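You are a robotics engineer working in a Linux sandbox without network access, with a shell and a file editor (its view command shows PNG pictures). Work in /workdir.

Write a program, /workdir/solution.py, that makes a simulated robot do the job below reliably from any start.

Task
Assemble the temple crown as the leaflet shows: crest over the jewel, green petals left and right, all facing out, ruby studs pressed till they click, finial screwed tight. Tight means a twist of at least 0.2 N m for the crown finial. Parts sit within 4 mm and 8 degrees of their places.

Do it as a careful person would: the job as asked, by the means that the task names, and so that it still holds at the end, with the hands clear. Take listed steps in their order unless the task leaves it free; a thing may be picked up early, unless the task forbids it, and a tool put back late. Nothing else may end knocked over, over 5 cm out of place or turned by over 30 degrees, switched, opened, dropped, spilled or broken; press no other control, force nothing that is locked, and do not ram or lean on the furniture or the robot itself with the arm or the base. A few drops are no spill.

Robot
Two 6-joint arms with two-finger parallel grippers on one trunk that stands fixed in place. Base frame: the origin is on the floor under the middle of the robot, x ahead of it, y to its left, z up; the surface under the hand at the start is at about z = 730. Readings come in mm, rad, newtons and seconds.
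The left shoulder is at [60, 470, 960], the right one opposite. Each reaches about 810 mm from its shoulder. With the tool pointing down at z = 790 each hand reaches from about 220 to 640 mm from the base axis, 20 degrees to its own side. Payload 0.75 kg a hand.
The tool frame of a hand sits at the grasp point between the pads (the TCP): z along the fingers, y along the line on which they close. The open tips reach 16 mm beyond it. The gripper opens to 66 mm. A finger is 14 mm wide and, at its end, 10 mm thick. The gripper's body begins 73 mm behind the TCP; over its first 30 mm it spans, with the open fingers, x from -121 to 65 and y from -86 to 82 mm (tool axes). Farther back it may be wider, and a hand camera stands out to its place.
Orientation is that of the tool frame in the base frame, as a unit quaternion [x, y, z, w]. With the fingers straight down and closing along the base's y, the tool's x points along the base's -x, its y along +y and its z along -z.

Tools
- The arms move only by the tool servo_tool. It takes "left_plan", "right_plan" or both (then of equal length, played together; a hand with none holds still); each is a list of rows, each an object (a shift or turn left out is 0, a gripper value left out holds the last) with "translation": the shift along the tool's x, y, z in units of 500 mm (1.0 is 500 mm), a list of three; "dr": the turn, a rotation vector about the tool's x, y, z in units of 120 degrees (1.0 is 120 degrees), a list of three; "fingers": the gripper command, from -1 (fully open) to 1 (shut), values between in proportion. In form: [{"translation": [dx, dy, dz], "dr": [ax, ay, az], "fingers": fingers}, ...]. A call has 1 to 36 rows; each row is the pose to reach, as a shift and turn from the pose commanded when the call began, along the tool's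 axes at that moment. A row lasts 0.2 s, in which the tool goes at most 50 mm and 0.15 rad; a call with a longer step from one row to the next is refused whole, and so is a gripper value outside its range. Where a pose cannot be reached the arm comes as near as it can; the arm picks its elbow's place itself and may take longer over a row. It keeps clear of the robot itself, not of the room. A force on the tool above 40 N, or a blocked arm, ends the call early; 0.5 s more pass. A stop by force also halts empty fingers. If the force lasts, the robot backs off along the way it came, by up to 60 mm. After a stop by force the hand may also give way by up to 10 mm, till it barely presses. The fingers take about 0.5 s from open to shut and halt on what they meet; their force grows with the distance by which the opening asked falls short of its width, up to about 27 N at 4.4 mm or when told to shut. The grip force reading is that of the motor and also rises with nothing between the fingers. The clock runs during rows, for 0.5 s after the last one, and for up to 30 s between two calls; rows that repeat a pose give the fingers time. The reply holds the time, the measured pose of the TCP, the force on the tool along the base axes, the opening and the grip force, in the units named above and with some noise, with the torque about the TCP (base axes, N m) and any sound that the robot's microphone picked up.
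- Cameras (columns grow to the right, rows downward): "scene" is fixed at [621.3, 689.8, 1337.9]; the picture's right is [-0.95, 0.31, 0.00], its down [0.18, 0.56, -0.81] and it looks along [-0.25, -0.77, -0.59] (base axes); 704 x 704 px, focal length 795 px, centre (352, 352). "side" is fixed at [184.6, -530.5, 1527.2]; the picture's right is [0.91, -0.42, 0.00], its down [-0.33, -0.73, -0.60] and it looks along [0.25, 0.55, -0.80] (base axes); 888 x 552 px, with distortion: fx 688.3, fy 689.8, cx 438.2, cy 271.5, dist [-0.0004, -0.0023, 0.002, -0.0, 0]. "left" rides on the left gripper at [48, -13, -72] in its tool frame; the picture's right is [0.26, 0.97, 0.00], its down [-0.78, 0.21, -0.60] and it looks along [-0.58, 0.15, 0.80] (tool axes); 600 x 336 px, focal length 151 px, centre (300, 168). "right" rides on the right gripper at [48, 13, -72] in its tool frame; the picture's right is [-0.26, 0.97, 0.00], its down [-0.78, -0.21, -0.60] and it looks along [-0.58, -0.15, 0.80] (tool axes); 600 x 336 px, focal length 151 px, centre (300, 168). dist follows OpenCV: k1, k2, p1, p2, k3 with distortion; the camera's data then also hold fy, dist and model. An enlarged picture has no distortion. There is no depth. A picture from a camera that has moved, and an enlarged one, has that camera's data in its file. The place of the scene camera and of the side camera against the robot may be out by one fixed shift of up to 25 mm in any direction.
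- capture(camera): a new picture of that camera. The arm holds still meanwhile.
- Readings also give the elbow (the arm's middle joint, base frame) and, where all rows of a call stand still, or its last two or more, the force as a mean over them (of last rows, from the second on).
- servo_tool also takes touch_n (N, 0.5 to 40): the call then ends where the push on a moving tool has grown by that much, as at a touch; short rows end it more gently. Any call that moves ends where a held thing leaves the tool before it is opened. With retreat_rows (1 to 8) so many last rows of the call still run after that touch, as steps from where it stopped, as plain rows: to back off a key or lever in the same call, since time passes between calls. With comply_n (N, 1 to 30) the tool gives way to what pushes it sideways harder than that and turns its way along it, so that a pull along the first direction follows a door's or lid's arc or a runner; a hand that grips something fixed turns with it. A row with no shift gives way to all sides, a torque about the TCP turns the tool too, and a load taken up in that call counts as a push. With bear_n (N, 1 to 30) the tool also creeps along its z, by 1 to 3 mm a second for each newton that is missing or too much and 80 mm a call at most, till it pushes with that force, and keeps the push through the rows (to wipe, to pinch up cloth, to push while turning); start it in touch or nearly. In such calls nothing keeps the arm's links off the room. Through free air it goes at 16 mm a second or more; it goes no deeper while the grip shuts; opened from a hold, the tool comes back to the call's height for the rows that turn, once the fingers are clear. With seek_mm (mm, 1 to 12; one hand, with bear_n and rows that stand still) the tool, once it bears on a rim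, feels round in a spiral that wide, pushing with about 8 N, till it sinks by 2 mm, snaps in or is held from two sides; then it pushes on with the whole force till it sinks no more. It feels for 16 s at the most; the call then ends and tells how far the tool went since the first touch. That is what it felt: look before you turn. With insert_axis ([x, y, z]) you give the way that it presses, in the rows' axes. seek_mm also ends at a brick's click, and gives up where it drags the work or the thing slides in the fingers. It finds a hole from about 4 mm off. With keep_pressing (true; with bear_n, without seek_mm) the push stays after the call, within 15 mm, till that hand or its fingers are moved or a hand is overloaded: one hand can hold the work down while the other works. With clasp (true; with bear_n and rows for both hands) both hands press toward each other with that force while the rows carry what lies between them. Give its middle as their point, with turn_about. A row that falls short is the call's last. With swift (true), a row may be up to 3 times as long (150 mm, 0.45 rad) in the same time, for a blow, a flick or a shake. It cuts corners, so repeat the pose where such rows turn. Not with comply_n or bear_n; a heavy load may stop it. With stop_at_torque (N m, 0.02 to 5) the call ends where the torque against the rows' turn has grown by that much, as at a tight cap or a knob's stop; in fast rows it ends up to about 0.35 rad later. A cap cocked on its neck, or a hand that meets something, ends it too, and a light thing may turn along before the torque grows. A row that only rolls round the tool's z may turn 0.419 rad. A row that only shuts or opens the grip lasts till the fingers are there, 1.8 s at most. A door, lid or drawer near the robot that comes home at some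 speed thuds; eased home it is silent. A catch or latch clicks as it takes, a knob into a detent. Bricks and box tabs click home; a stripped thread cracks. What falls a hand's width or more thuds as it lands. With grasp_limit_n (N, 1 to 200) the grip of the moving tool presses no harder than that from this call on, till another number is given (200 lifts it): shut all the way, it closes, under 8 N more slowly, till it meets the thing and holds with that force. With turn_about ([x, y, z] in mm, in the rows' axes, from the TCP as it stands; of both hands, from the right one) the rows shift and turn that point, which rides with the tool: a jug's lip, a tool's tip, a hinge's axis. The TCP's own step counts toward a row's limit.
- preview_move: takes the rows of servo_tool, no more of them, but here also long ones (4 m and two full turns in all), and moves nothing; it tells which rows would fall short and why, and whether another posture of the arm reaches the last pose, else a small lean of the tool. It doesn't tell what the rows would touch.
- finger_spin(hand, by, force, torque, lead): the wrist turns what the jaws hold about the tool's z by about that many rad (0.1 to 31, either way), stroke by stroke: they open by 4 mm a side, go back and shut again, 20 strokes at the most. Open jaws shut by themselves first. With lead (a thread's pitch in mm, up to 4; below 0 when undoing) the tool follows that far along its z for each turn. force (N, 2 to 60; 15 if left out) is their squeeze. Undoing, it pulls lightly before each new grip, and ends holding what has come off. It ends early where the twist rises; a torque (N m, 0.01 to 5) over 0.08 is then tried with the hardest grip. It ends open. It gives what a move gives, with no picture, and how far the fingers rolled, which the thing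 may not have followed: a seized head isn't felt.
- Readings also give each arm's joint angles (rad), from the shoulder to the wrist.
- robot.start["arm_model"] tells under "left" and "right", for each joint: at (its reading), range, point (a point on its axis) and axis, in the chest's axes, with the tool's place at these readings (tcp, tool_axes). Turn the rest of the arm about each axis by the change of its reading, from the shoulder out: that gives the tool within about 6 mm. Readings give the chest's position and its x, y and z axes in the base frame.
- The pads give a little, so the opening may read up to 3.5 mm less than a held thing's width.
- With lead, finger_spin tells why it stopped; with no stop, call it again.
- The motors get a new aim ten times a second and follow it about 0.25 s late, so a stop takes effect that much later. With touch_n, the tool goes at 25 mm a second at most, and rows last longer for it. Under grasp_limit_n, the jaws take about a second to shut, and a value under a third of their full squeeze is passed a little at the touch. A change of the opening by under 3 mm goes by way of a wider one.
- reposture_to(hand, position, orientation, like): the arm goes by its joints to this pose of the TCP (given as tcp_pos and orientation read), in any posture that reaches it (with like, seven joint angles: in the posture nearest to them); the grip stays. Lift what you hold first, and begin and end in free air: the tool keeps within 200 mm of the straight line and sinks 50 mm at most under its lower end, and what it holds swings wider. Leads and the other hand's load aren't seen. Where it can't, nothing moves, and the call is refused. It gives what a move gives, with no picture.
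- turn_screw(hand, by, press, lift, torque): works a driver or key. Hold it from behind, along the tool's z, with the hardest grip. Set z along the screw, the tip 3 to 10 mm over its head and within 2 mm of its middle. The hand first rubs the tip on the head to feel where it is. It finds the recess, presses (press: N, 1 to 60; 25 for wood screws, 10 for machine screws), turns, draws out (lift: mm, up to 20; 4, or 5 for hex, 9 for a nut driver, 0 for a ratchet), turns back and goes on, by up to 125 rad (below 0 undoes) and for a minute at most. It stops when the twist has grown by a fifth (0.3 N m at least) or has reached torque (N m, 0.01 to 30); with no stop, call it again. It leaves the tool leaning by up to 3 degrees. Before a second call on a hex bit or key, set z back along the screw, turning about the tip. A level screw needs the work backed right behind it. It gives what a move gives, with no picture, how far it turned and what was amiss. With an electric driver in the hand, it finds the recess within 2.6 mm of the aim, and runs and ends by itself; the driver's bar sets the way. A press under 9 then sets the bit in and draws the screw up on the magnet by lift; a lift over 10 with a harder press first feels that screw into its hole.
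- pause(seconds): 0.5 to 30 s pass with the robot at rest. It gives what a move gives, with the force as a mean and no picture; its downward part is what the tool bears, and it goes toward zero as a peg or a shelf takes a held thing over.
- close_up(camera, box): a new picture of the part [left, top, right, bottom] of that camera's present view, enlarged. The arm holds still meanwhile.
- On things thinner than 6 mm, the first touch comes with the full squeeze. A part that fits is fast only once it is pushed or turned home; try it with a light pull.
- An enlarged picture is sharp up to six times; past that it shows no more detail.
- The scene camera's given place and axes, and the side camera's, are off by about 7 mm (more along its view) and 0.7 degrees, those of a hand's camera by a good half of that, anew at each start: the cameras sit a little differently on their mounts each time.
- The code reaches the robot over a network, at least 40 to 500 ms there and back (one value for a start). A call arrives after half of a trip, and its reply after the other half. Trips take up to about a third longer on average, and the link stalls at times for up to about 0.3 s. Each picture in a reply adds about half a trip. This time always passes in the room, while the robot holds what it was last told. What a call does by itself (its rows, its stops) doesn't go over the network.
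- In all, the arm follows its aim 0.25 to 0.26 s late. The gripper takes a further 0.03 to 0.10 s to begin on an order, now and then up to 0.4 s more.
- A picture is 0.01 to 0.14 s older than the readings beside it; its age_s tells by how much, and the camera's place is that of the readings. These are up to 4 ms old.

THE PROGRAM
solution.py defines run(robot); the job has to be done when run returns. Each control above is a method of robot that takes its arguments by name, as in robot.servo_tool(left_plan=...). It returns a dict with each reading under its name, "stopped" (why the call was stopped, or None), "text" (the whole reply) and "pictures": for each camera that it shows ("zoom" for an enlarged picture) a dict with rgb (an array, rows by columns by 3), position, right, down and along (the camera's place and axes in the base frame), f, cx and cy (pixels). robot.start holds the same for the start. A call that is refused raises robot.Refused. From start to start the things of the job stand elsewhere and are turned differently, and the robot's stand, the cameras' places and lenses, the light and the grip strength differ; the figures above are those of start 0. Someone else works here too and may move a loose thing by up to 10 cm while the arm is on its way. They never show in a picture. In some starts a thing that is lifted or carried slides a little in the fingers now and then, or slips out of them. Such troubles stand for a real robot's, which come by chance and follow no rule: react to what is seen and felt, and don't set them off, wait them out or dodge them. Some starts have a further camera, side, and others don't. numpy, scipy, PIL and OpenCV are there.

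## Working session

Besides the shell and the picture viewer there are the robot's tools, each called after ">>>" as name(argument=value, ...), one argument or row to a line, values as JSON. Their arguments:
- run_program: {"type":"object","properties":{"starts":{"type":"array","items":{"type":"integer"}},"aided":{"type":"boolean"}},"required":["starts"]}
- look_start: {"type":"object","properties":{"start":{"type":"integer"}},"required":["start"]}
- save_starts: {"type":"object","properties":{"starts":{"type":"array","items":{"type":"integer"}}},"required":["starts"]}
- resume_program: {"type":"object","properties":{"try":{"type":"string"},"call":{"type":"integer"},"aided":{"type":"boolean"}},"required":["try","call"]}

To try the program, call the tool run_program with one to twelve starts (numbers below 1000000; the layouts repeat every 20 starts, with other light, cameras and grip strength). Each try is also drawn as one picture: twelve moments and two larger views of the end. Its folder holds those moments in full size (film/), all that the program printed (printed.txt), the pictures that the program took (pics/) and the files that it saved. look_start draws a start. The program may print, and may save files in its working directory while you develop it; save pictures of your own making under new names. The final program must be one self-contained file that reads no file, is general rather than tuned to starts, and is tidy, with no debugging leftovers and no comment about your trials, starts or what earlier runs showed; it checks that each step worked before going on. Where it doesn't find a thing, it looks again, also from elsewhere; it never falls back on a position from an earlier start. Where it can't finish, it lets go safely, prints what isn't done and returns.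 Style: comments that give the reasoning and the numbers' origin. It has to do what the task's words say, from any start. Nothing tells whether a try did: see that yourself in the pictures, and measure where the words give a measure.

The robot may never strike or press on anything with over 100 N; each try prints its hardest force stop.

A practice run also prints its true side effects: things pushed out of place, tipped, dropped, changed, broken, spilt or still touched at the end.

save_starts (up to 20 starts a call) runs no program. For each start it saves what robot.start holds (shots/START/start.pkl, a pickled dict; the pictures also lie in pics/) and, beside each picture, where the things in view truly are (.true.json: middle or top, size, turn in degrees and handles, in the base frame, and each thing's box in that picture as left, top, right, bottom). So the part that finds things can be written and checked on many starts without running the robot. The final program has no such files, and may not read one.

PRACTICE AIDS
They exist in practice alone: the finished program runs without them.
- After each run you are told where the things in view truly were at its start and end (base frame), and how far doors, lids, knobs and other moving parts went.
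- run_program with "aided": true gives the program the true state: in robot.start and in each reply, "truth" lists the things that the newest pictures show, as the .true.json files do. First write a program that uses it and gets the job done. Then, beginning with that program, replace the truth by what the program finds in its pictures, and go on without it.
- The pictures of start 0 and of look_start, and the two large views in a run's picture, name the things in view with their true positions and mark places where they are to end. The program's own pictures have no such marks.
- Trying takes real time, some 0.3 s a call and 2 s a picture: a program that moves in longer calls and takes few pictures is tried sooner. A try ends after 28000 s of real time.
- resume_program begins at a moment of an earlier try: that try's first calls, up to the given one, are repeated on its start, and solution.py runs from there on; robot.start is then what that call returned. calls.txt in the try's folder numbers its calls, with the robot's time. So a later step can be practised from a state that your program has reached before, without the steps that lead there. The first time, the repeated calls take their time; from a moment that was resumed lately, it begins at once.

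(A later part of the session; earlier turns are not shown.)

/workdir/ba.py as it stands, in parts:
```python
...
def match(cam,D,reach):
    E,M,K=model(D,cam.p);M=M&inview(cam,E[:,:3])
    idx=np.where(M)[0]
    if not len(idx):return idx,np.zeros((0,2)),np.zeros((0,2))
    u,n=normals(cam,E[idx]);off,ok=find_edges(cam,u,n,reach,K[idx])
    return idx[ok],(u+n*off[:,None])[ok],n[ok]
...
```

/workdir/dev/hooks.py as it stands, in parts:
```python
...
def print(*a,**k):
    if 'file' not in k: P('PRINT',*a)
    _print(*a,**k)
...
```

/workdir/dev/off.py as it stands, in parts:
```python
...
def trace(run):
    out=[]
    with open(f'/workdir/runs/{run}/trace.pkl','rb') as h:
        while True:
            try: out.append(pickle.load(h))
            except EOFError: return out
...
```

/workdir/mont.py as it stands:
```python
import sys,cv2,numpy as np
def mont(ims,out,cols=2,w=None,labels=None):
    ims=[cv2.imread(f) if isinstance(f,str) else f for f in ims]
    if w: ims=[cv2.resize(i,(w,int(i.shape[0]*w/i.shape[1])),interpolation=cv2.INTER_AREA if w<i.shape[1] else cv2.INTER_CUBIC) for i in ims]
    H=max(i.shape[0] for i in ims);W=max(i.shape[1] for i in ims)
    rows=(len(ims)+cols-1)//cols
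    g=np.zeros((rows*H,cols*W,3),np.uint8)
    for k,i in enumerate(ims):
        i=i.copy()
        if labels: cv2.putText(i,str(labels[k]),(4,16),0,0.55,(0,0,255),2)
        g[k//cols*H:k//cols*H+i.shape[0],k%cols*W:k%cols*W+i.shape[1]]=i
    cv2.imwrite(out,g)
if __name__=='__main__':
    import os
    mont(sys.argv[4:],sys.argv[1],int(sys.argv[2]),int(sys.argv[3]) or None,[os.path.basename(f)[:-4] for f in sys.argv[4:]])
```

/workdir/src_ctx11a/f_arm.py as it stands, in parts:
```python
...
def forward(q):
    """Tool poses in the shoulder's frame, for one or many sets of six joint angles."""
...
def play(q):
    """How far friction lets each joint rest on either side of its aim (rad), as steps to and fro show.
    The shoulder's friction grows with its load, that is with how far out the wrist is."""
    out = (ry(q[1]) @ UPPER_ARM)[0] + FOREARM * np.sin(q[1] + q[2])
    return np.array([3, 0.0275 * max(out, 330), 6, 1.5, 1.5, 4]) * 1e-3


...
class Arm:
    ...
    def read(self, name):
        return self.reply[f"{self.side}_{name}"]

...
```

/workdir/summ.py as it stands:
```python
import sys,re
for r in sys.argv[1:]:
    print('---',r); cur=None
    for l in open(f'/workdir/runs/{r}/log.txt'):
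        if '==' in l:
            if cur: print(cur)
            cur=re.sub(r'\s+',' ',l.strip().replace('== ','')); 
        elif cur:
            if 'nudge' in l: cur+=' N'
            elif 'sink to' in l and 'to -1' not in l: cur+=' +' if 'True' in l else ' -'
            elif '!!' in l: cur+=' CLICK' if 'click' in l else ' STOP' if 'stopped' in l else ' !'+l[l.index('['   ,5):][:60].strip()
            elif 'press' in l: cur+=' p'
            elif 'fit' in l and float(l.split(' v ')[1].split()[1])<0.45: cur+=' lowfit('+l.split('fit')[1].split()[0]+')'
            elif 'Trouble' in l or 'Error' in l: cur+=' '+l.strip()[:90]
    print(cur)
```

```bash
cd /workdir && cat > t67.py <<'E'
exec(open('/workdir/dev/off.py').read())
def show(run,a,b):
    print('---',run)
    for t in trace(run):
        if a<=t['n']<=b:
            da=(t['aims'][-1]-t['a0'])*1e3; dq=(t['q']-t['q0'])*1e3; off=(t['aims'][-1]-t['q'])*1e3
            dz=forward(t['q'])[:3,3]-forward(t['q0'])[:3,3]
            print(t['n'],t['by'][0][:6],t['by'][1][:6],len(t['aims']),'da',np.round(da).astype(int),'dq',np.round(dq).astype(int),'off',np.round(off).astype(int),'d',dz, 'play',np.round(play(t['q'])*1e3,0)[1])
    print(np.round(t['q'],2))
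show('024_start75',978,998); show('024_start60',1066,1088); show('024_start79',993,1020)
E
python3 t67.py
```

```text
--- 024_start75
978 steer descen 1 da [ -4 -24  26   5 -18  45] dq [  0  -8  15   5 -13  33] off [ -2 -32  22   4 -14   7] d [-1.   0.6  0.2] play 15.0
979 steer descen 1 da [ -2  -6  14   1 -11  30] dq [  1  -8  15   2 -10  31] off [ -4 -30  21   3 -15   5] d [-1.2  0.   0. ] play 15.0
980 steer descen 1 da [-3 -1  5 -3 -5 13] dq [ -1  -6  15  -1 -15  16] off [ -6 -24  11   0  -5   2] d [ 0.8 -0.4 -1.1] play 15.0
981 steer descen 1 da [-1  0  0  0  3  0] dq [-2 -5  9 -1 -5  0] off [ -5 -19   1   2   3   2] d [ 0.6 -1.3  0.2] play 15.0
982 steer descen 1 da [ 0  0  0  4 -5  0] dq [ 0  1 -2 -1  8  0] off [ -5 -20   3   7  -9   2] d [-0.5 -1.2 -0.1] play 15.0
983 follow glide 3 da [  0  34 -67   0  53   0] dq [ -1  12 -59   3  46   1] off [-4  2 -5  4 -2  2] d [ 0.8  1.5 10.8] play 15.0
984 follow glide 1 da [  0   2 -14   0  12   0] dq [  1   3 -17  -1  13   1] off [-5  1 -2  5 -2  1] d [0.3 0.4 3.5] play 15.0
985 steer descen 2 da [  0   0  41   1 -29   0] dq [  0   5  12   1 -15  -1] off [ -5  -4  27   4 -16   2] d [ 0.5  0.8 -6.2] play 15.0
986 steer descen 1 da [  0   0  16   1 -12   0] dq [  0   0  38   0 -27   1] off [-4 -4  5  5 -1  1] d [ -1.   -1.5 -11.5] play 15.0
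987 follow glide 4 da [  0   7 -84   0  67   0] dq [ -1   1 -70   0  67  -1] off [-3  3 -8  5 -1  2] d [ 0.3 -0.9 20.8] play 15.0
988 steer descen 2 da [  0   0  47   4 -40   0] dq [  1   3  31   1 -33   2] off [-4  0  7  7 -7  1] d [  0.1   1.2 -11. ] play 15.0
989 steer descen 1 da [  0   0  13   1 -13   0] dq [ 0  6 -6  1 -4  2] off [ -4  -6  26   7 -17  -1] d [ 0.9  1.7 -1.4] play 15.0
990 steer descen 1 da [  0 -46  39   0 -29   0] dq [  0 -25  51   5 -38  -1] off [ -4 -28  14   2  -7  -1] d [-1.9 -0.6 -1.7] play 15.0
991 steer descen 1 da [ 0  0  6 -7 -5  0] dq [ -1  -1   8  -7 -10  -1] off [ -3 -26  13   3  -2   0] d [ 1.9 -0.7 -1.5] play 15.0
992 steer descen 1 da [ 0  0  5  6 -2  0] dq [ 0 -2  2  3  8  0] off [ -3 -24  16   5 -12   0] d [-1.7 -1.2  0.3] play 15.0
993 steer descen 1 da [ 0  0  5  1 -9  0] dq [-1  2 -4  1  1  0] off [ -3 -26  25   5 -22   1] d [0.4 0.5 0.2] play 15.0
994 steer descen 1 da [ 0  0  5  0 -6  0] dq [  1  -2   5  -2 -13   2] off [ -3 -25  25   7 -15  -2] d [ 1.   1.4 -0.6] play 15.0
995 steer descen 1 da [ 0  0  5  1 -1  0] dq [ -1   0  19   3 -13  -1] off [ -3 -25  11   5  -3   0] d [-0.8 -0.7 -5.6] play 15.0
996 follow glide 4 da [  0  37 -84   0  69   0] dq [  0  21 -93   1  83   1] off [ -3  -9  21   4 -18  -1] d [ 0.3  0.5 16.2] play 15.0
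997 steer descen 1 da [  0   0  36  -3 -25   0] dq [  0   4  45  -4 -38   1] off [ -3 -13  13   5  -4  -1] d [  0.2  -0.9 -15.5] play 15.0
998 follow glide 4 da [  0   8 -84   0  67   0] dq [ -1   5 -89   0  81   2] off [ -2 -11  17   5 -17  -3] d [ 0.1 -0.4 23.6] play 15.0
[ 0.1 -0.5  1.8  0.   1.4 -0. ]
--- 024_start60
1067 steer descen 2 da [  0   1  50  -5 -54  26] dq [  0   1  49  -5 -49  12] off [ -5  -3  23  -9 -17   9] d [  0.3  -1.4 -14.9] play 16.0
1068 steer descen 1 da [  0   1  20   4 -24  11] dq [ -2   1  21   3 -25  12] off [ -4  -4  21  -7 -16   8] d [ 0.3 -0.4 -7.2] play 16.0
1069 steer descen 1 da [ 0  1  7  2 -9  3] dq [-1  1  8  0 -8  2] off [ -3  -4  20  -5 -17  10] d [ 0.  -0.4 -2.7] play 16.0
1070 steer descen 1 da [ 0  0  2  4 -5  2] dq [  0  -2  16   7 -15   1] off [-3 -1  7 -8 -7 10] d [-1.   1.1 -3.9] play 16.0
1071 follow glide 4 da [  0 -40 -52   0  50 -20] dq [  0 -12 -49  -1  54  -2] off [ -3 -29   4  -7 -11  -7] d [ 0.8  0.4 21.5] play 16.0
1072 steer descen 2 da [  0   0  49  -3 -43   0] dq [  0  -7  49  -4 -54  -1] off [ -3 -22   4  -6  -1  -5] d [  0.8  -0.9 -11.1] play 15.0
1073 steer descen 1 da [  0   0  15   5 -16   0] dq [ 0  0 -2  0 -3  0] off [ -3 -23  21  -1 -13  -6] d [0.9 0.4 0.1] play 15.0
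1074 steer descen 1 da [ 0 40  0  3  5  0] dq [ 0 14 11  6 -2  2] off [-4  3 10 -4 -6 -8] d [ -3.3  -0.1 -10.7] play 16.0
1075 follow glide 4 da [  0 -39 -54  -3  48 -12] dq [  0 -10 -45   2  52 -15] off [ -3 -26   1  -8  -9  -5] d [ 0.2  0.4 18.9] play 16.0
1076 steer descen 2 da [  0   0  44  -3 -43   0] dq [  0  -5  32  -2 -43   2] off [ -3 -21  13  -9  -9  -8] d [ 1.9  0.4 -7.1] play 15.0
1077 steer descen 1 da [  0   0  18  -1 -18   0] dq [  1   1  17  -1 -20   0] off [ -4 -22  14  -9  -8  -8] d [ 0.2  0.1 -5.5] play 15.0
1078 steer descen 1 da [ 0  0  9 -2 -7  0] dq [-1 -3  5 -2 -4 -5] off [ -3 -19  18  -9 -11  -2] d [ 0.1 -0.8  0.2] play 15.0
1079 steer descen 1 da [ 0  0  8  4 -8  0] dq [ 0 -1  7 -1 -4  0] off [ -3 -17  19  -4 -15  -2] d [-0.7 -0.3 -1.2] play 15.0
1080 steer descen 1 da [  0   0   8   1 -10   0] dq [-1  1  2  1 -5  0] off [ -3 -18  24  -4 -20  -3] d [ 0.4 -0.1 -1.1] play 15.0
1081 steer descen 1 da [ 0  0  4  1 -5  0] dq [  0  -1  17   2 -14   1] off [ -3 -17  12  -5 -10  -4] d [-1.   0.1 -4.4] play 15.0
1082 follow glide 4 da [  0  -9 -52  -3  51 -12] dq [  0   4 -45  -1  53 -12] off [ -3 -29   5  -7 -12  -3] d [-0.3 -0.2 11.8] play 15.0
1083 follow glide 2 da [  0  -2 -14   0  16  -4] dq [  0   1 -20   0  18  -5] off [ -3 -33  11  -7 -15  -3] d [0.6 0.4 5.3] play 15.0
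1084 steer descen 2 da [  0   0  40   3 -34  29] dq [  0  -4  25   0 -32  18] off [ -3 -28  25  -4 -17   8] d [ 1.   0.3 -5.4] play 15.0
1085 steer descen 1 da [  0   0  17   0 -17  13] dq [  0  -3  17   0 -15  14] off [ -3 -25  25  -3 -19   8] d [-0.6 -0.3 -3.5] play 15.0
1086 steer descen 1 da [  0   0  10   0 -12   5] dq [ -1  -1  11   2 -13   5] off [ -2 -24  25  -5 -18   7] d [ 0.1  0.  -2.7] play 15.0
1087 steer descen 1 da [  0  46 -32   0  20   0] dq [ 0 15 -1  0  2  3] off [-2  8 -6 -5 -1  4] d [-1.2 -0.4 -7.6] play 15.0
1088 follow glide 4 da [  0 -41 -46  -3  54 -21] dq [ -1   1 -65   1  69 -14] off [ -2 -34  13  -9 -15  -3] d [ 0.7  0.4 18.7] play 16.0
[ 0.1 -0.5  1.9  0.   1.4 -0. ]
--- 024_start79
993 follow grip 2 da [0 0 0 0 0 0] dq [ 0  3 -5  0  2  0] off [  0  -8  15   6 -12  -3] d [0.3 0.3 0. ] play 15.0
995 roll screw_ 39 da [    0     0     0     0     0 -5003] dq [    1     2    10    -1    -7 -4993] off [ -1  -9   5   7  -5 -13] d [-0.5 -0.3 -3.8] play 15.0
999 follow glide 4 da [  0  22 -86   0  74   0] dq [  1  11 -72   0  66  -1] off [ -2   3  -9   6   3 -11] d [-0.   0.2 15.7] play 15.0
1000 follow glide 1 da [  0   3 -19   0  17   0] dq [  0   2 -23   0  18  -1] off [ -2   3  -5   6   1 -10] d [0.3 0.3 5.7] play 15.0
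1001 steer descen 2 da [ -3   0  43   3 -31   6] dq [  0   5  29   1 -26   0] off [-5 -2 10  8 -4 -5] d [ -0.2   0.4 -11.2] play 15.0
1002 steer descen 1 da [ 0  0  9  1 -8  2] dq [ 0 -1  7  0 -9 -1] off [-5 -1 11  9 -2 -3] d [ 0.4  0.4 -1.7] play 15.0
1003 steer descen 1 da [ 0  0  5  1 -3  2] dq [ 0 -1  6  3  0  0] off [-5  0 10  7 -5  0] d [-1.  -0.7 -1.4] play 15.0
1004 steer descen 1 da [ 0  0  4 -4 -5  2] dq [ 1  6 -3 -6  2  2] off [ -5  -6  17   9 -12   0] d [ 0.6 -0.5 -2.7] play 15.0
1005 steer descen 1 da [ 0  0  0  5 -2  1] dq [ -1   0  15   6 -17   0] off [-5 -6  2  9  4  1] d [-0.   0.9 -4.3] play 15.0
1006 follow glide 4 da [  0   7 -92   0  76   0] dq [  0   4 -98   1  88   4] off [-5 -3  8  8 -9 -3] d [-0.2 -0.4 27.1] play 15.0
1007 steer descen 2 da [  0 -47  85  -3 -66   0] dq [  0 -19  73   0 -62  -1] off [ -4 -30  20   5 -13  -3] d [  0.2  -0.1 -11.1] play 15.0
1008 steer descen 1 da [  0  -5  30   4 -26   0] dq [  1  -8  34  -2 -31   1] off [ -5 -28  15  10  -8  -4] d [-0.2  0.2 -6.1] play 15.0
1009 steer descen 1 da [ 0 -1 10  0 -9  0] dq [ -1  -5  15   1 -11  -1] off [ -5 -23  10   9  -6  -3] d [-0.3 -0.4 -1.6] play 15.0
1010 steer descen 1 da [ 0  0  5  0 -5  0] dq [ 0  0  1  0 -3  0] off [ -5 -23  15   9  -8  -3] d [0.3 0.4 0. ] play 15.0
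1011 steer descen 1 da [ 0  0  5  0 -4  0] dq [ 0 -1  3  0 -5  0] off [ -5 -22  16   9  -7  -2] d [ 0.3  0.3 -0.5] play 15.0
1012 steer descen 1 da [ 0  0  5  0 -3  0] dq [  0  -3  22   0 -13   1] off [ -4 -19   0   9   3  -3] d [-0.9 -1.3 -4.6] play 15.0
1013 follow glide 4 da [  0  37 -79   0  64   0] dq [ -1  15 -73   2  67   0] off [-4  3 -7  8 -1 -3] d [ 0.  -0.1 13.4] play 15.0
1014 follow glide 1 da [  0   2 -15   0  13   0] dq [  1   3 -15  -1  11   1] off [-5  2 -6  9  1 -4] d [0.2 0.4 3.1] play 15.0
1015 steer descen 2 da [  0   0  40   0 -30   0] dq [  0   1  20   0 -24  -2] off [-4  1 13  9 -5 -2] d [ 0.9  0.9 -6.8] play 15.0
1016 steer descen 1 da [  0   0  14   1 -12   0] dq [  0  -4  28   1 -19   1] off [-5  5  0  9  2 -3] d [-1.1 -0.7 -5.9] play 15.0
1017 steer descen 1 da [ 0  0  4 -3 -6  0] dq [-1  2  1  1 -1 -1] off [-4  4  3  4 -3 -3] d [ 0. -0. -1.] play 15.0
1018 steer descen 1 da [ 0  0  0 -1 -2  0] dq [0 0 0 0 0 0] off [-4  4  3  3 -5 -2] d [ 0.1 -0.1  0. ] play 15.0
1019 steer descen 1 da [ 0  0  0  0 -2  0] dq [  0   3   4   0 -10   0] off [-4  0 -1  3  3 -2] d [ 0.7  1.  -3. ] play 15.0
1020 follow glide 4 da [  0   6 -80   0  65   0] dq [ -1   8 -83   0  72  -2] off [-3 -2  2  2 -4  0] d [ 0.6  0.1 20.1] play 15.0
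[ 0.1 -0.5  1.8  0.   1.4 -0. ]
```

```bash
cd /workdir && for a in 61 65 79; do echo "--- $a"; grep -a -B4 -A8 "isn't where it should" runs/024_start$a/log.txt | cut -c1-170; done; echo; grep -a -B22 -A30 "sits askew" runs/024_start75/log.txt | cut -c1-170
```

```text
--- 61
[431 689] DONE green petal truth [([342.0, -27.0, 796.0], 0.0, 0)] model [341.8 -27.  795.9] base [0. 1.] -0.3 cpu 119
[431 689] checkpoint 431 
[431 689] == wide tier [  5.1 126.7  -0.6] -> [ 0.   1.  35.5] L 0.6 lean 30
[435 701]   fit wide tier 1 v 39 0.08 [-6.7  7.5  0.1] [  0.4   1.4 -11.8]
[435 701] PRINT Trouble with the wide tier: the wide tier isn't where it should be.
[442 719] identify [-90.5 182.5   0. ] 3 wide^:885/0.73
[442 719] == wide tier [-52.3 154.2  -0. ] -> [ 0.   1.  35.5] L 1.2 lean 30
[445 725]   fit wide tier 1 v 357 0.78 [-0.1  0.3  0.6] [-0.4 -0.1  0. ]
[448 728]   fit wide tier 1 v 323 0.72 [-0.3 -0.  -0.2] [-0.3  0.3  0.1]
[451 732]   descend [ 1.1  0.1 23. ] -> [-0.9  0.   0.8] in 3 turn [ 0.2  0.6 -0.5]
[452 733]   grip 0 w 39.9 f 32.5 moved [-0.3  0.5  0. ]
[460 742]   fit base 2 v 601 0.77 [ 0.2 -0.5 -0. ] [ 0.  -0.  -0.1]
[464 750]   descend [  0.5  -0.2 150.7] -> [ -0.5  -0.1 135.4] in 4 turn [ 0.3 -0.3 -0. ]
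--- 65
[756 1128] checkpoint 756 
[756 1128] == small tier [197.1 255.9   0.3] -> [  1.8  -0.9 136.8] L 0.3 lean 23
[759 1138]   fit small tier 1 v 145 0.88 [0.7 0.5 1.2] [-1.1 -0.8 -1.2]
[763 1142]   fit small tier 1 v 10 0.07 [ 1.8  7.5 -0.2] [-0.2  0.2 -0. ]
[763 1142] PRINT Trouble with the small tier: the small tier isn't where it should be.
[771 1154] identify [117. 235.   0.] 3 small^:352/0.78 smallv:261/0.52
[771 1154] == small tier [113.5 241.4   0.5] -> [  1.8  -0.9 136.8] L 0.5 lean 23
[774 1159]   fit small tier 1 v 139 0.85 [-0.1  1.   0.5] [-1.3  0.2 -1.6]
[779 1163]   fit small tier 1 v 113 0.75 [ 0.1  0.3 -0.5] [-0.3 -0.3  0.2]
[784 1168]   descend [ 1.7  2.9 25.5] -> [-0.4 -0.8 -0.4] in 5 turn [ 0.  -0.2 -0.1]
[785 1169]   grip 0 w 37.7 f 31.5 moved [ 0.5 -0.1 -0.2]
[793 1178]   fit base 2 v 417 0.58 [-0.3  0.6  0.1] [0.  0.  6.7]
[793 1178]   fit wide tier 2 v 90 0.76 [-0.1  1.2 -0.1] [-0.  -0.  -8.3]
--- 79
[779 1273] DONE beaded ring truth [([392.0, -27.0, 875.0], -39.0, 0)] model [391.7 -26.8 875. ] base [-0.3 -0.4] -1.2 cpu 297
[779 1273] checkpoint 779 
[779 1273] == small tier [138.5 186.7   0. ] -> [ -0.3  -0.8 136.5] L 0.1 lean 15
[782 1285]   fit small tier 1 v 0 0.0 [-2. -4.  0.] [0. 0. 0.]
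[782 1285] PRINT Trouble with the small tier: the small tier isn't where it should be.
[790 1314] identify [174.5 265.    0. ] 3 small^:360/0.78 smallv:269/0.52
[790 1314] == small tier [168.  264.3   0.4] -> [ -0.3  -0.8 136.5] L 0.7 lean -15
[794 1327]   fit small tier 1 v 129 0.88 [-0.5 -1.7  0. ] [0.3 0.4 0.7]
[798 1332]   fit small tier 1 v 135 0.92 [ 0.  -0.2  0.7] [ 0.2  0.3 -0.1]
[801 1336]   descend [-0.2  0.7 25.6] -> [-0.1 -0.2 -0.3] in 3 turn [-0.1 -0.4  0.7]
[802 1337]   grip 0 w 38.0 f 26.1 moved [-2.1  0.6 -1.4]
[810 1347]   fit base 2 v 1233 0.78 [0.1 0.2 0.5] [ 0.1 -0.  -0. ]
[810 1347]   fit wide tier 2 v 353 0.71 [-0.1  0.   0. ] [-0.  -0.   0.1]

[612 953] DONE ruby stud truth [] model [392.8 -57.7 822.2] base [0.  1.2] 0.8 cpu 216
[612 953] checkpoint 612 
[612 953] == ruby stud [180.   0.  12.] -> [ 29.  -14.6  74. ] R 3.6 lean 38
[624 969]   descend [-0.   0.4 15.4] -> [-0.3 -0.6 -1.2] in 5 turn [-0.6  0.8  0. ]
[625 971]   grip 0 w 11.2 f 32.9 moved [-0.6  1.1 -0.1]
[634 981]   fit base 2 v 1593 0.6 [-0.3 -0.2 -0. ] [-0.1  0.1 -0.3]
[634 981]   fit wide tier 2 v 898 0.66 [0.1 0.1 0. ] [ 0. -0. -0.]
[638 992]   descend [-1.2  3.6 21.3] -> [-0.5  0.2  8.8] in 4 turn [-1.3 -0.8 -0.1]
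[640 993]   sink to 3 True [-2.2 -0.7  3.1] in 2 F [3.9, 2.3, 1.9]
[642 995]   sink to 1 True [-1.8 -0.9  1.3] in 2 F [1.1, 0.6, 3.1]
[643 996]    !! servo_tool None ['heard: snap']
[643 996]    press 3 [-1.5 -1.   0.1] F [2.2, 1.2, 4.6] w 11.2
[645 998]   grip 20.2 w 20.1 f 0.0 moved [0.  0.2 0.2]
[649 1001]   fit base 2 v 1563 0.45 [-0.5 -0.   0. ] [ 0.   0.1 -0.4]
[649 1001]   fit wide tier 2 v 1178 0.64 [-0.6 -0.6  0.1] [-0.  -0.  -2.2]
[649 1001] DONE ruby stud truth [] model [419.  -42.6 822.2] base [-0.8  1. ] 0.1 cpu 231
[649 1001] checkpoint 649 
[649 1001] == ruby stud [180.  50.  12.] -> [27.9 16.3 73.9] L 7.8 lean 45
[660 1026]   descend [ 0.6  0.5 14.8] -> [-0.7 -0.6 -0.3] in 3 turn [ 0.9 -0.2  0.3]
[661 1027]   grip 0 w 11.0 f 32.7 moved [ 0.4 -0.1 -0.3]
[670 1038]   fit base 2 v 1739 0.69 [-0.2  0.1  0.4] [0.1 0.  0.2]
[670 1038]   fit wide tier 2 v 924 0.67 [-0.1  0.1  0.1] [ 0.1  0.1 -0.4]
[671 1044] PRINT Trouble with the ruby stud: the ruby stud sits askew in the fingers.
[685 1061]   descend [ 0.7  0.2 22.8] -> [ 0.5 -1.1  9.2] in 7 turn [ 0.4 -0.6 -0.1]
[688 1064]   sink to 3 True [ 0.5 -1.2  2.9] in 3 F [-1.7, 2.1, 2.5]
[689 1065]   sink to 1 True [ 0.4 -1.2  0.5] in 1 F [-2.0, 2.8, 3.2]
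[690 1066]    press 3 [ 0.4 -1.3  0.5] F [2.0, -2.1, 6.8] w 10.9
[692 1068]   grip 19.9 w 20.0 f 0.0 moved [-0.9  0.3 -0.3]
[694 1071] == ruby stud [130.  50.  12.] -> [27.9 16.3 74.4] L 8.4 lean 15
[706 1083]   descend [-2.3  1.7 13.6] -> [0.6 0.1 0.2] in 5 turn [ 0.5 -0.8  0.4]
[707 1084]   grip 0 w 10.8 f 32.8 moved [-0.   0.3 -0.4]
[714 1095]   fit base 1 v 603 0.62 [ 0.2 -0.4 -0.2] [-0.1 -0.1  0.2]
[714 1095]   fit wide tier 1 v 311 0.68 [-0.1  0.1 -0.1] [ 0.1 -0.  -0.1]
[717 1100]   descend [-1.4  0.6 23.4] -> [-0.8  1.4  2.9] in 3 turn [ 0.9 -0.3  0.3]
[717 1100]   sink to 3 True [-0.8  1.4  2.9] in 0 F [4.4, -5.1, 1.2]
[720 1102]   sink to 1 True [-1.1  1.6  1.3] in 3 F [-5.3, 6.6, 1.6]
[721 1103]    !! servo_tool None ['heard: snap']
[721 1103]    press 3 [-0.5  1.3  0.3] F [5.8, -5.0, 9.3] w 10.8
[723 1107]   grip 19.8 w 19.9 f 0.1 moved [-0.4  0.  -0.2]
[727 1110]   fit base 2 v 938 0.47 [ 0.5 -0.1 -0.1] [ 0.  -0.   0.6]
[727 1110]   fit wide tier 2 v 597 0.7 [ 0.1  0.  -0.2] [0.  0.  1.8]
[727 1110] DONE ruby stud truth [([419.0, -8.0, 822.0], -171.0, 0)] model [419.9  -8.7 822. ] base [-0.3  0.7] 1.0 cpu 250
[727 1110] checkpoint 727 
[727 1110] == round tier [-81.2 350.9  -0.5] -> [-0.4  0.9 90.9] L 0.2 lean 15
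[730 1123]   fit round tier 1 v 181 0.81 [0.5 0.2 0.8] [ 0.1 -0.3  0.1]
[734 1127]   fit round tier 1 v 189 0.86 [ 0.1  0.5 -0.1] [ 0.8 -0.2 -0.4]
[740 1133]   descend [-0.8 -0.9 26.1] -> [ 0.5 -0.8 -1.5] in 6 turn [-1.2  0.3  0.3]
[741 1135]   grip 0 w 52.7 f 33.4 moved [ 0.6 -1.   0.2]
[749 1147]   fit base 2 v 1565 0.8 [-0.3  0.1 -0.1] [-0.   0.1 -0.2]
[749 1147]   fit wide tier 2 v 936 0.79 [-0.1  0.1  0.3] [-0.  -0.   0.2]
[752 1157]   descend [ 0.7  0.5 94.9] -> [-0.3 -0.2 81.5] in 3 turn [-0.1 -0.1 -0.5]
[756 1160]   sink to 75.0 True [-0.5 -0.7 74. ] in 4 F [1.2, -0.7, 2.0]
[764 1172]   sink to 1 True [ 0.5 -1.5  1.2] in 8 F [1.5, 0.2, 9.8]
```

```bash
cd /workdir && python3 summ.py 024_start{60,61,65,68,70,74,75,79,78,62,64,72} | python3 -c "
import sys,re
for l in sys.stdin:
    if l.startswith('---'): print(); print(l.strip()[-2:],end=': '); continue
    m=re.match(r'\[(\d+) \d+\] (\w+)',l); tail=l.split('lean')[1].split(None,1)
    t=tail[1].strip().replace(' ','') if len(tail)>1 else ''
    t=re.sub(r'!\[.heard:asnap[^\]]*\]?','S',t)
    print(m.group(2)[:3]+('(O)' if 'offer' in l else '')+':'+t[:50],end=' ')
"
```

```text
60: cre:-N++p red:++p red:++p red:-N+p red:+-p+p red:++p gre:++p gre:++p wid:++p rub:!['heard:snap']++p rub:++!['heard:snap']p rub:++!['heard:snap']p rub:++!['heard:snap']p rub:+!['heard:snap']+p rub:++!['heard:snap']p rou:++p bea:+-p sma:+-p-p fin:+p+p fin:- hal:[10881846]PRINTTroublewiththehalo:therighthanddoes hal:++p 
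61: cre:++p red:-N+p red:++p red:++p red:-N+p red:++p+p gre:++p gre:-N+p wid:lowfit(wide)[435701]PRINTTroublewiththewidetier:th wid:++p+p rub:++!['heard:snap']p rub:+!['heard:snap']+p rub:++!['heard:snap']p rub:+!['heard:snap']+p rub:+!['heard:snap']+p rub:++!['heard:snap']p rou:+-p bea:+-p sma(O): sma:+-p-p fin:- hal:++p 
65: cre:++p red:++p red:-N++p+p red:++p red:++p gre:++p gre:++p wid:++p+p rub:++!['heard:snap']p rub:+!['heard:snap']+p rub:++!['heard:snap']p rub:++!['heard:snap']p rub:++p+!['heard:snap']p rub:++!['heard:snap']p rou:++p bea:++p+p sma:lowfit(small)[7631142]PRINTTroublewiththesmalltier sma:++p fin:+p fin:- hal:++p 
68: cre:++p red:++p red:++p red:++p+p red:++p+p red:++p gre:++p gre:++p+p wid:++p rub:++!['heard:snap']p rub:!['heard:snap']++p rub:++!['heard:snap']p rub:++!['heard:snap']p rub:+!['heard:snap']+p rub:++!['heard:snap']p rou:++p bea:++p sma:++p fin:+p fin:- hal:++p+p 
70: cre:++p red:++p red:-N+p red:-N+p red:++p gre:++p gre:++p wid:++p+p rub:!['heard:snap']++p rub:+!['heard:snap']+p rub:+!['heard:snap']+p rub:+!['heard:snap']+p rub:++!['heard:snap']p rub:+!['heard:snap']+p rou:++p+p bea:++p sma:++p fin:+p fin:- hal:++p 
74: cre:++p+p red:++p red:++p red:++p+p red:++p red:++p gre:++p gre:++p wid:++p rub:++!['heard:snap']p rub:-!['heard:snap']N+p rub:++!['heard:snap']p rub:++!['heard:snap']p rub:+!['heard:snap']+p rub:++!['heard:snap']p rou(O): rou:++p bea:++p+p sma:++p fin:+p fin:- hal:++p+p hal:++p 
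75: cre:++p red:++p red:++p+p red:++p red:++p red:-N+p gre:++p gre:++p wid:++p+p rub:+!['heard:snap']+p rub:!['heard:snap']++p rub:++p+p!['heard:snap']- rub:++!['heard:snap']p rub:++!['heard:snap']p rub:[6711044]PRINTTroublewiththerubystud:therubystudsi rub:++!['heard:snap']p rou:++p bea:++p+p sma:-N+p fin:+p+p fin:-[9981568]PRINTTroublewiththefinial:therighthanddo hal:++p+p 
79: cre:++p red:++p red:-N+p+p red:++p red:++p red:++p gre:++p gre:++p wid:++p rub:+!['heard:snap']+p rub:++p!['heard:snap']- rub:-!['heard:snap']N+p rub:++!['heard:snap']p rub:+!['heard:snap']+p rub:++!['heard:snap']p rou:++p bea:++p+p sma:lowfit(small)[7821285]PRINTTroublewiththesmalltier sma:++p fin:+p+p fin:-[10201769]PRINTTroublewiththefinial:therighthandd hal:++p 
78: cre:++p red:+-p red:-N+p red:++p red:++p gre:++p gre:++p wid:++p rub:+!['heard:snap']+p rub:++!['heard:snap']p rub:!['heard:snap']++p rub:+!['heard:snap']+p rub:++!['heard:snap']p rub:++!['heard:snap']p rou:-N+p bea:++p sma:-N+p fin:+p fin:- hal:++p+p 
62: cre:++p red:++p+p red:-N++p red:-N++p red:-N+p red:++p gre:++p gre:++p wid:++p rub:-!['heard:snap']N+p rub:++!['heard:snap']p rub:-!['heard:snap']N+p rub:++!['heard:snap']p rub:+!['heard:snap']+p rub:++!['heard:snap']p rou:++p bea:++p sma(O): sma:++p fin:+p fin:- hal:++p 
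64: cre:++p red:++p+p red:++p red:++p red:++p red:++p+p gre:++p gre:++p wid:++p rub:++!['heard:snap']p rub:++!['heard:snap']p rub:-!['heard:snap']N+p rub:++!['heard:snap']p rub:++!['heard:snap']p rub:++!['heard:snap']p rou:++p bea:++p+p sma:++p fin:+p fin:- hal:++p[11491728]PRINTTroublewiththehalo:thehalohasn't 
72: cre:++p red:++p red:++p red:++p red:++p gre:++p gre:++p wid:+-p-p rub:+!['heard:snap']+p rub:++!['heard:snap']p rub:++!['heard:snap']p rub:++!['heard:snap']p rub:+!['heard:snap']+p rub:+!['heard:snap']+p rou:++p bea:++p sma:++p fin:+p fin:- hal:++p 
```

```bash
cd /workdir && grep -al "slipped" runs/*/log.txt; grep -a "thud\|crack\|pop" runs/02[14]*/log.txt | cut -c1-150 | head -20; grep -ah "PRINT Trouble" runs/021*/log.txt | sed 's/^\[[0-9 ]*\]//' | sort | uniq -c | sort -rn
```

```text
runs/021_start33/log.txt
runs/021_start36/log.txt
runs/021_start37/log.txt
      5  PRINT Trouble with the red petal: the red petal doesn't go in.
      5  PRINT Trouble with the finial: the finial doesn't come tight on its seat.
      3  PRINT Trouble with the ruby stud: the ruby stud sits askew in the fingers.
      2  PRINT Trouble with the round tier: the round tier has slipped out of the fingers.
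      2  PRINT Trouble with the finial: the finial isn't where it should be.
      2  PRINT Trouble with the beaded ring: the beaded ring isn't where it should be.
      2  PRINT Trouble in leaving: the red petal doesn't go in.
      1  PRINT Trouble with the wide tier: the wide tier has slipped out of the fingers.
      1  PRINT Trouble with the ruby stud: the ruby stud is nowhere to be seen.
      1  PRINT Trouble with the ruby stud: the ruby stud hasn't stayed in its place.
      1  PRINT Trouble with the ruby stud: the right hand doesn't get to its grip.
      1  PRINT Trouble with the ruby stud: something is in the way of the left hand.
      1  PRINT Trouble with the round tier: the left arm was stopped on its way.
      1  PRINT Trouble with the red petal: the red petal sits askew in the fingers.
      1  PRINT Trouble with the finial: the right hand doesn't get to its grip.
      1  PRINT Trouble with the finial: the finial has come off the spindle.
      1  PRINT Trouble with the finial: the finial doesn't turn with the fingers.
      1  PRINT Trouble with the finial: the finial doesn't go down to its seat.
      1  PRINT Trouble in leaving: there is no free way for the left arm.
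```

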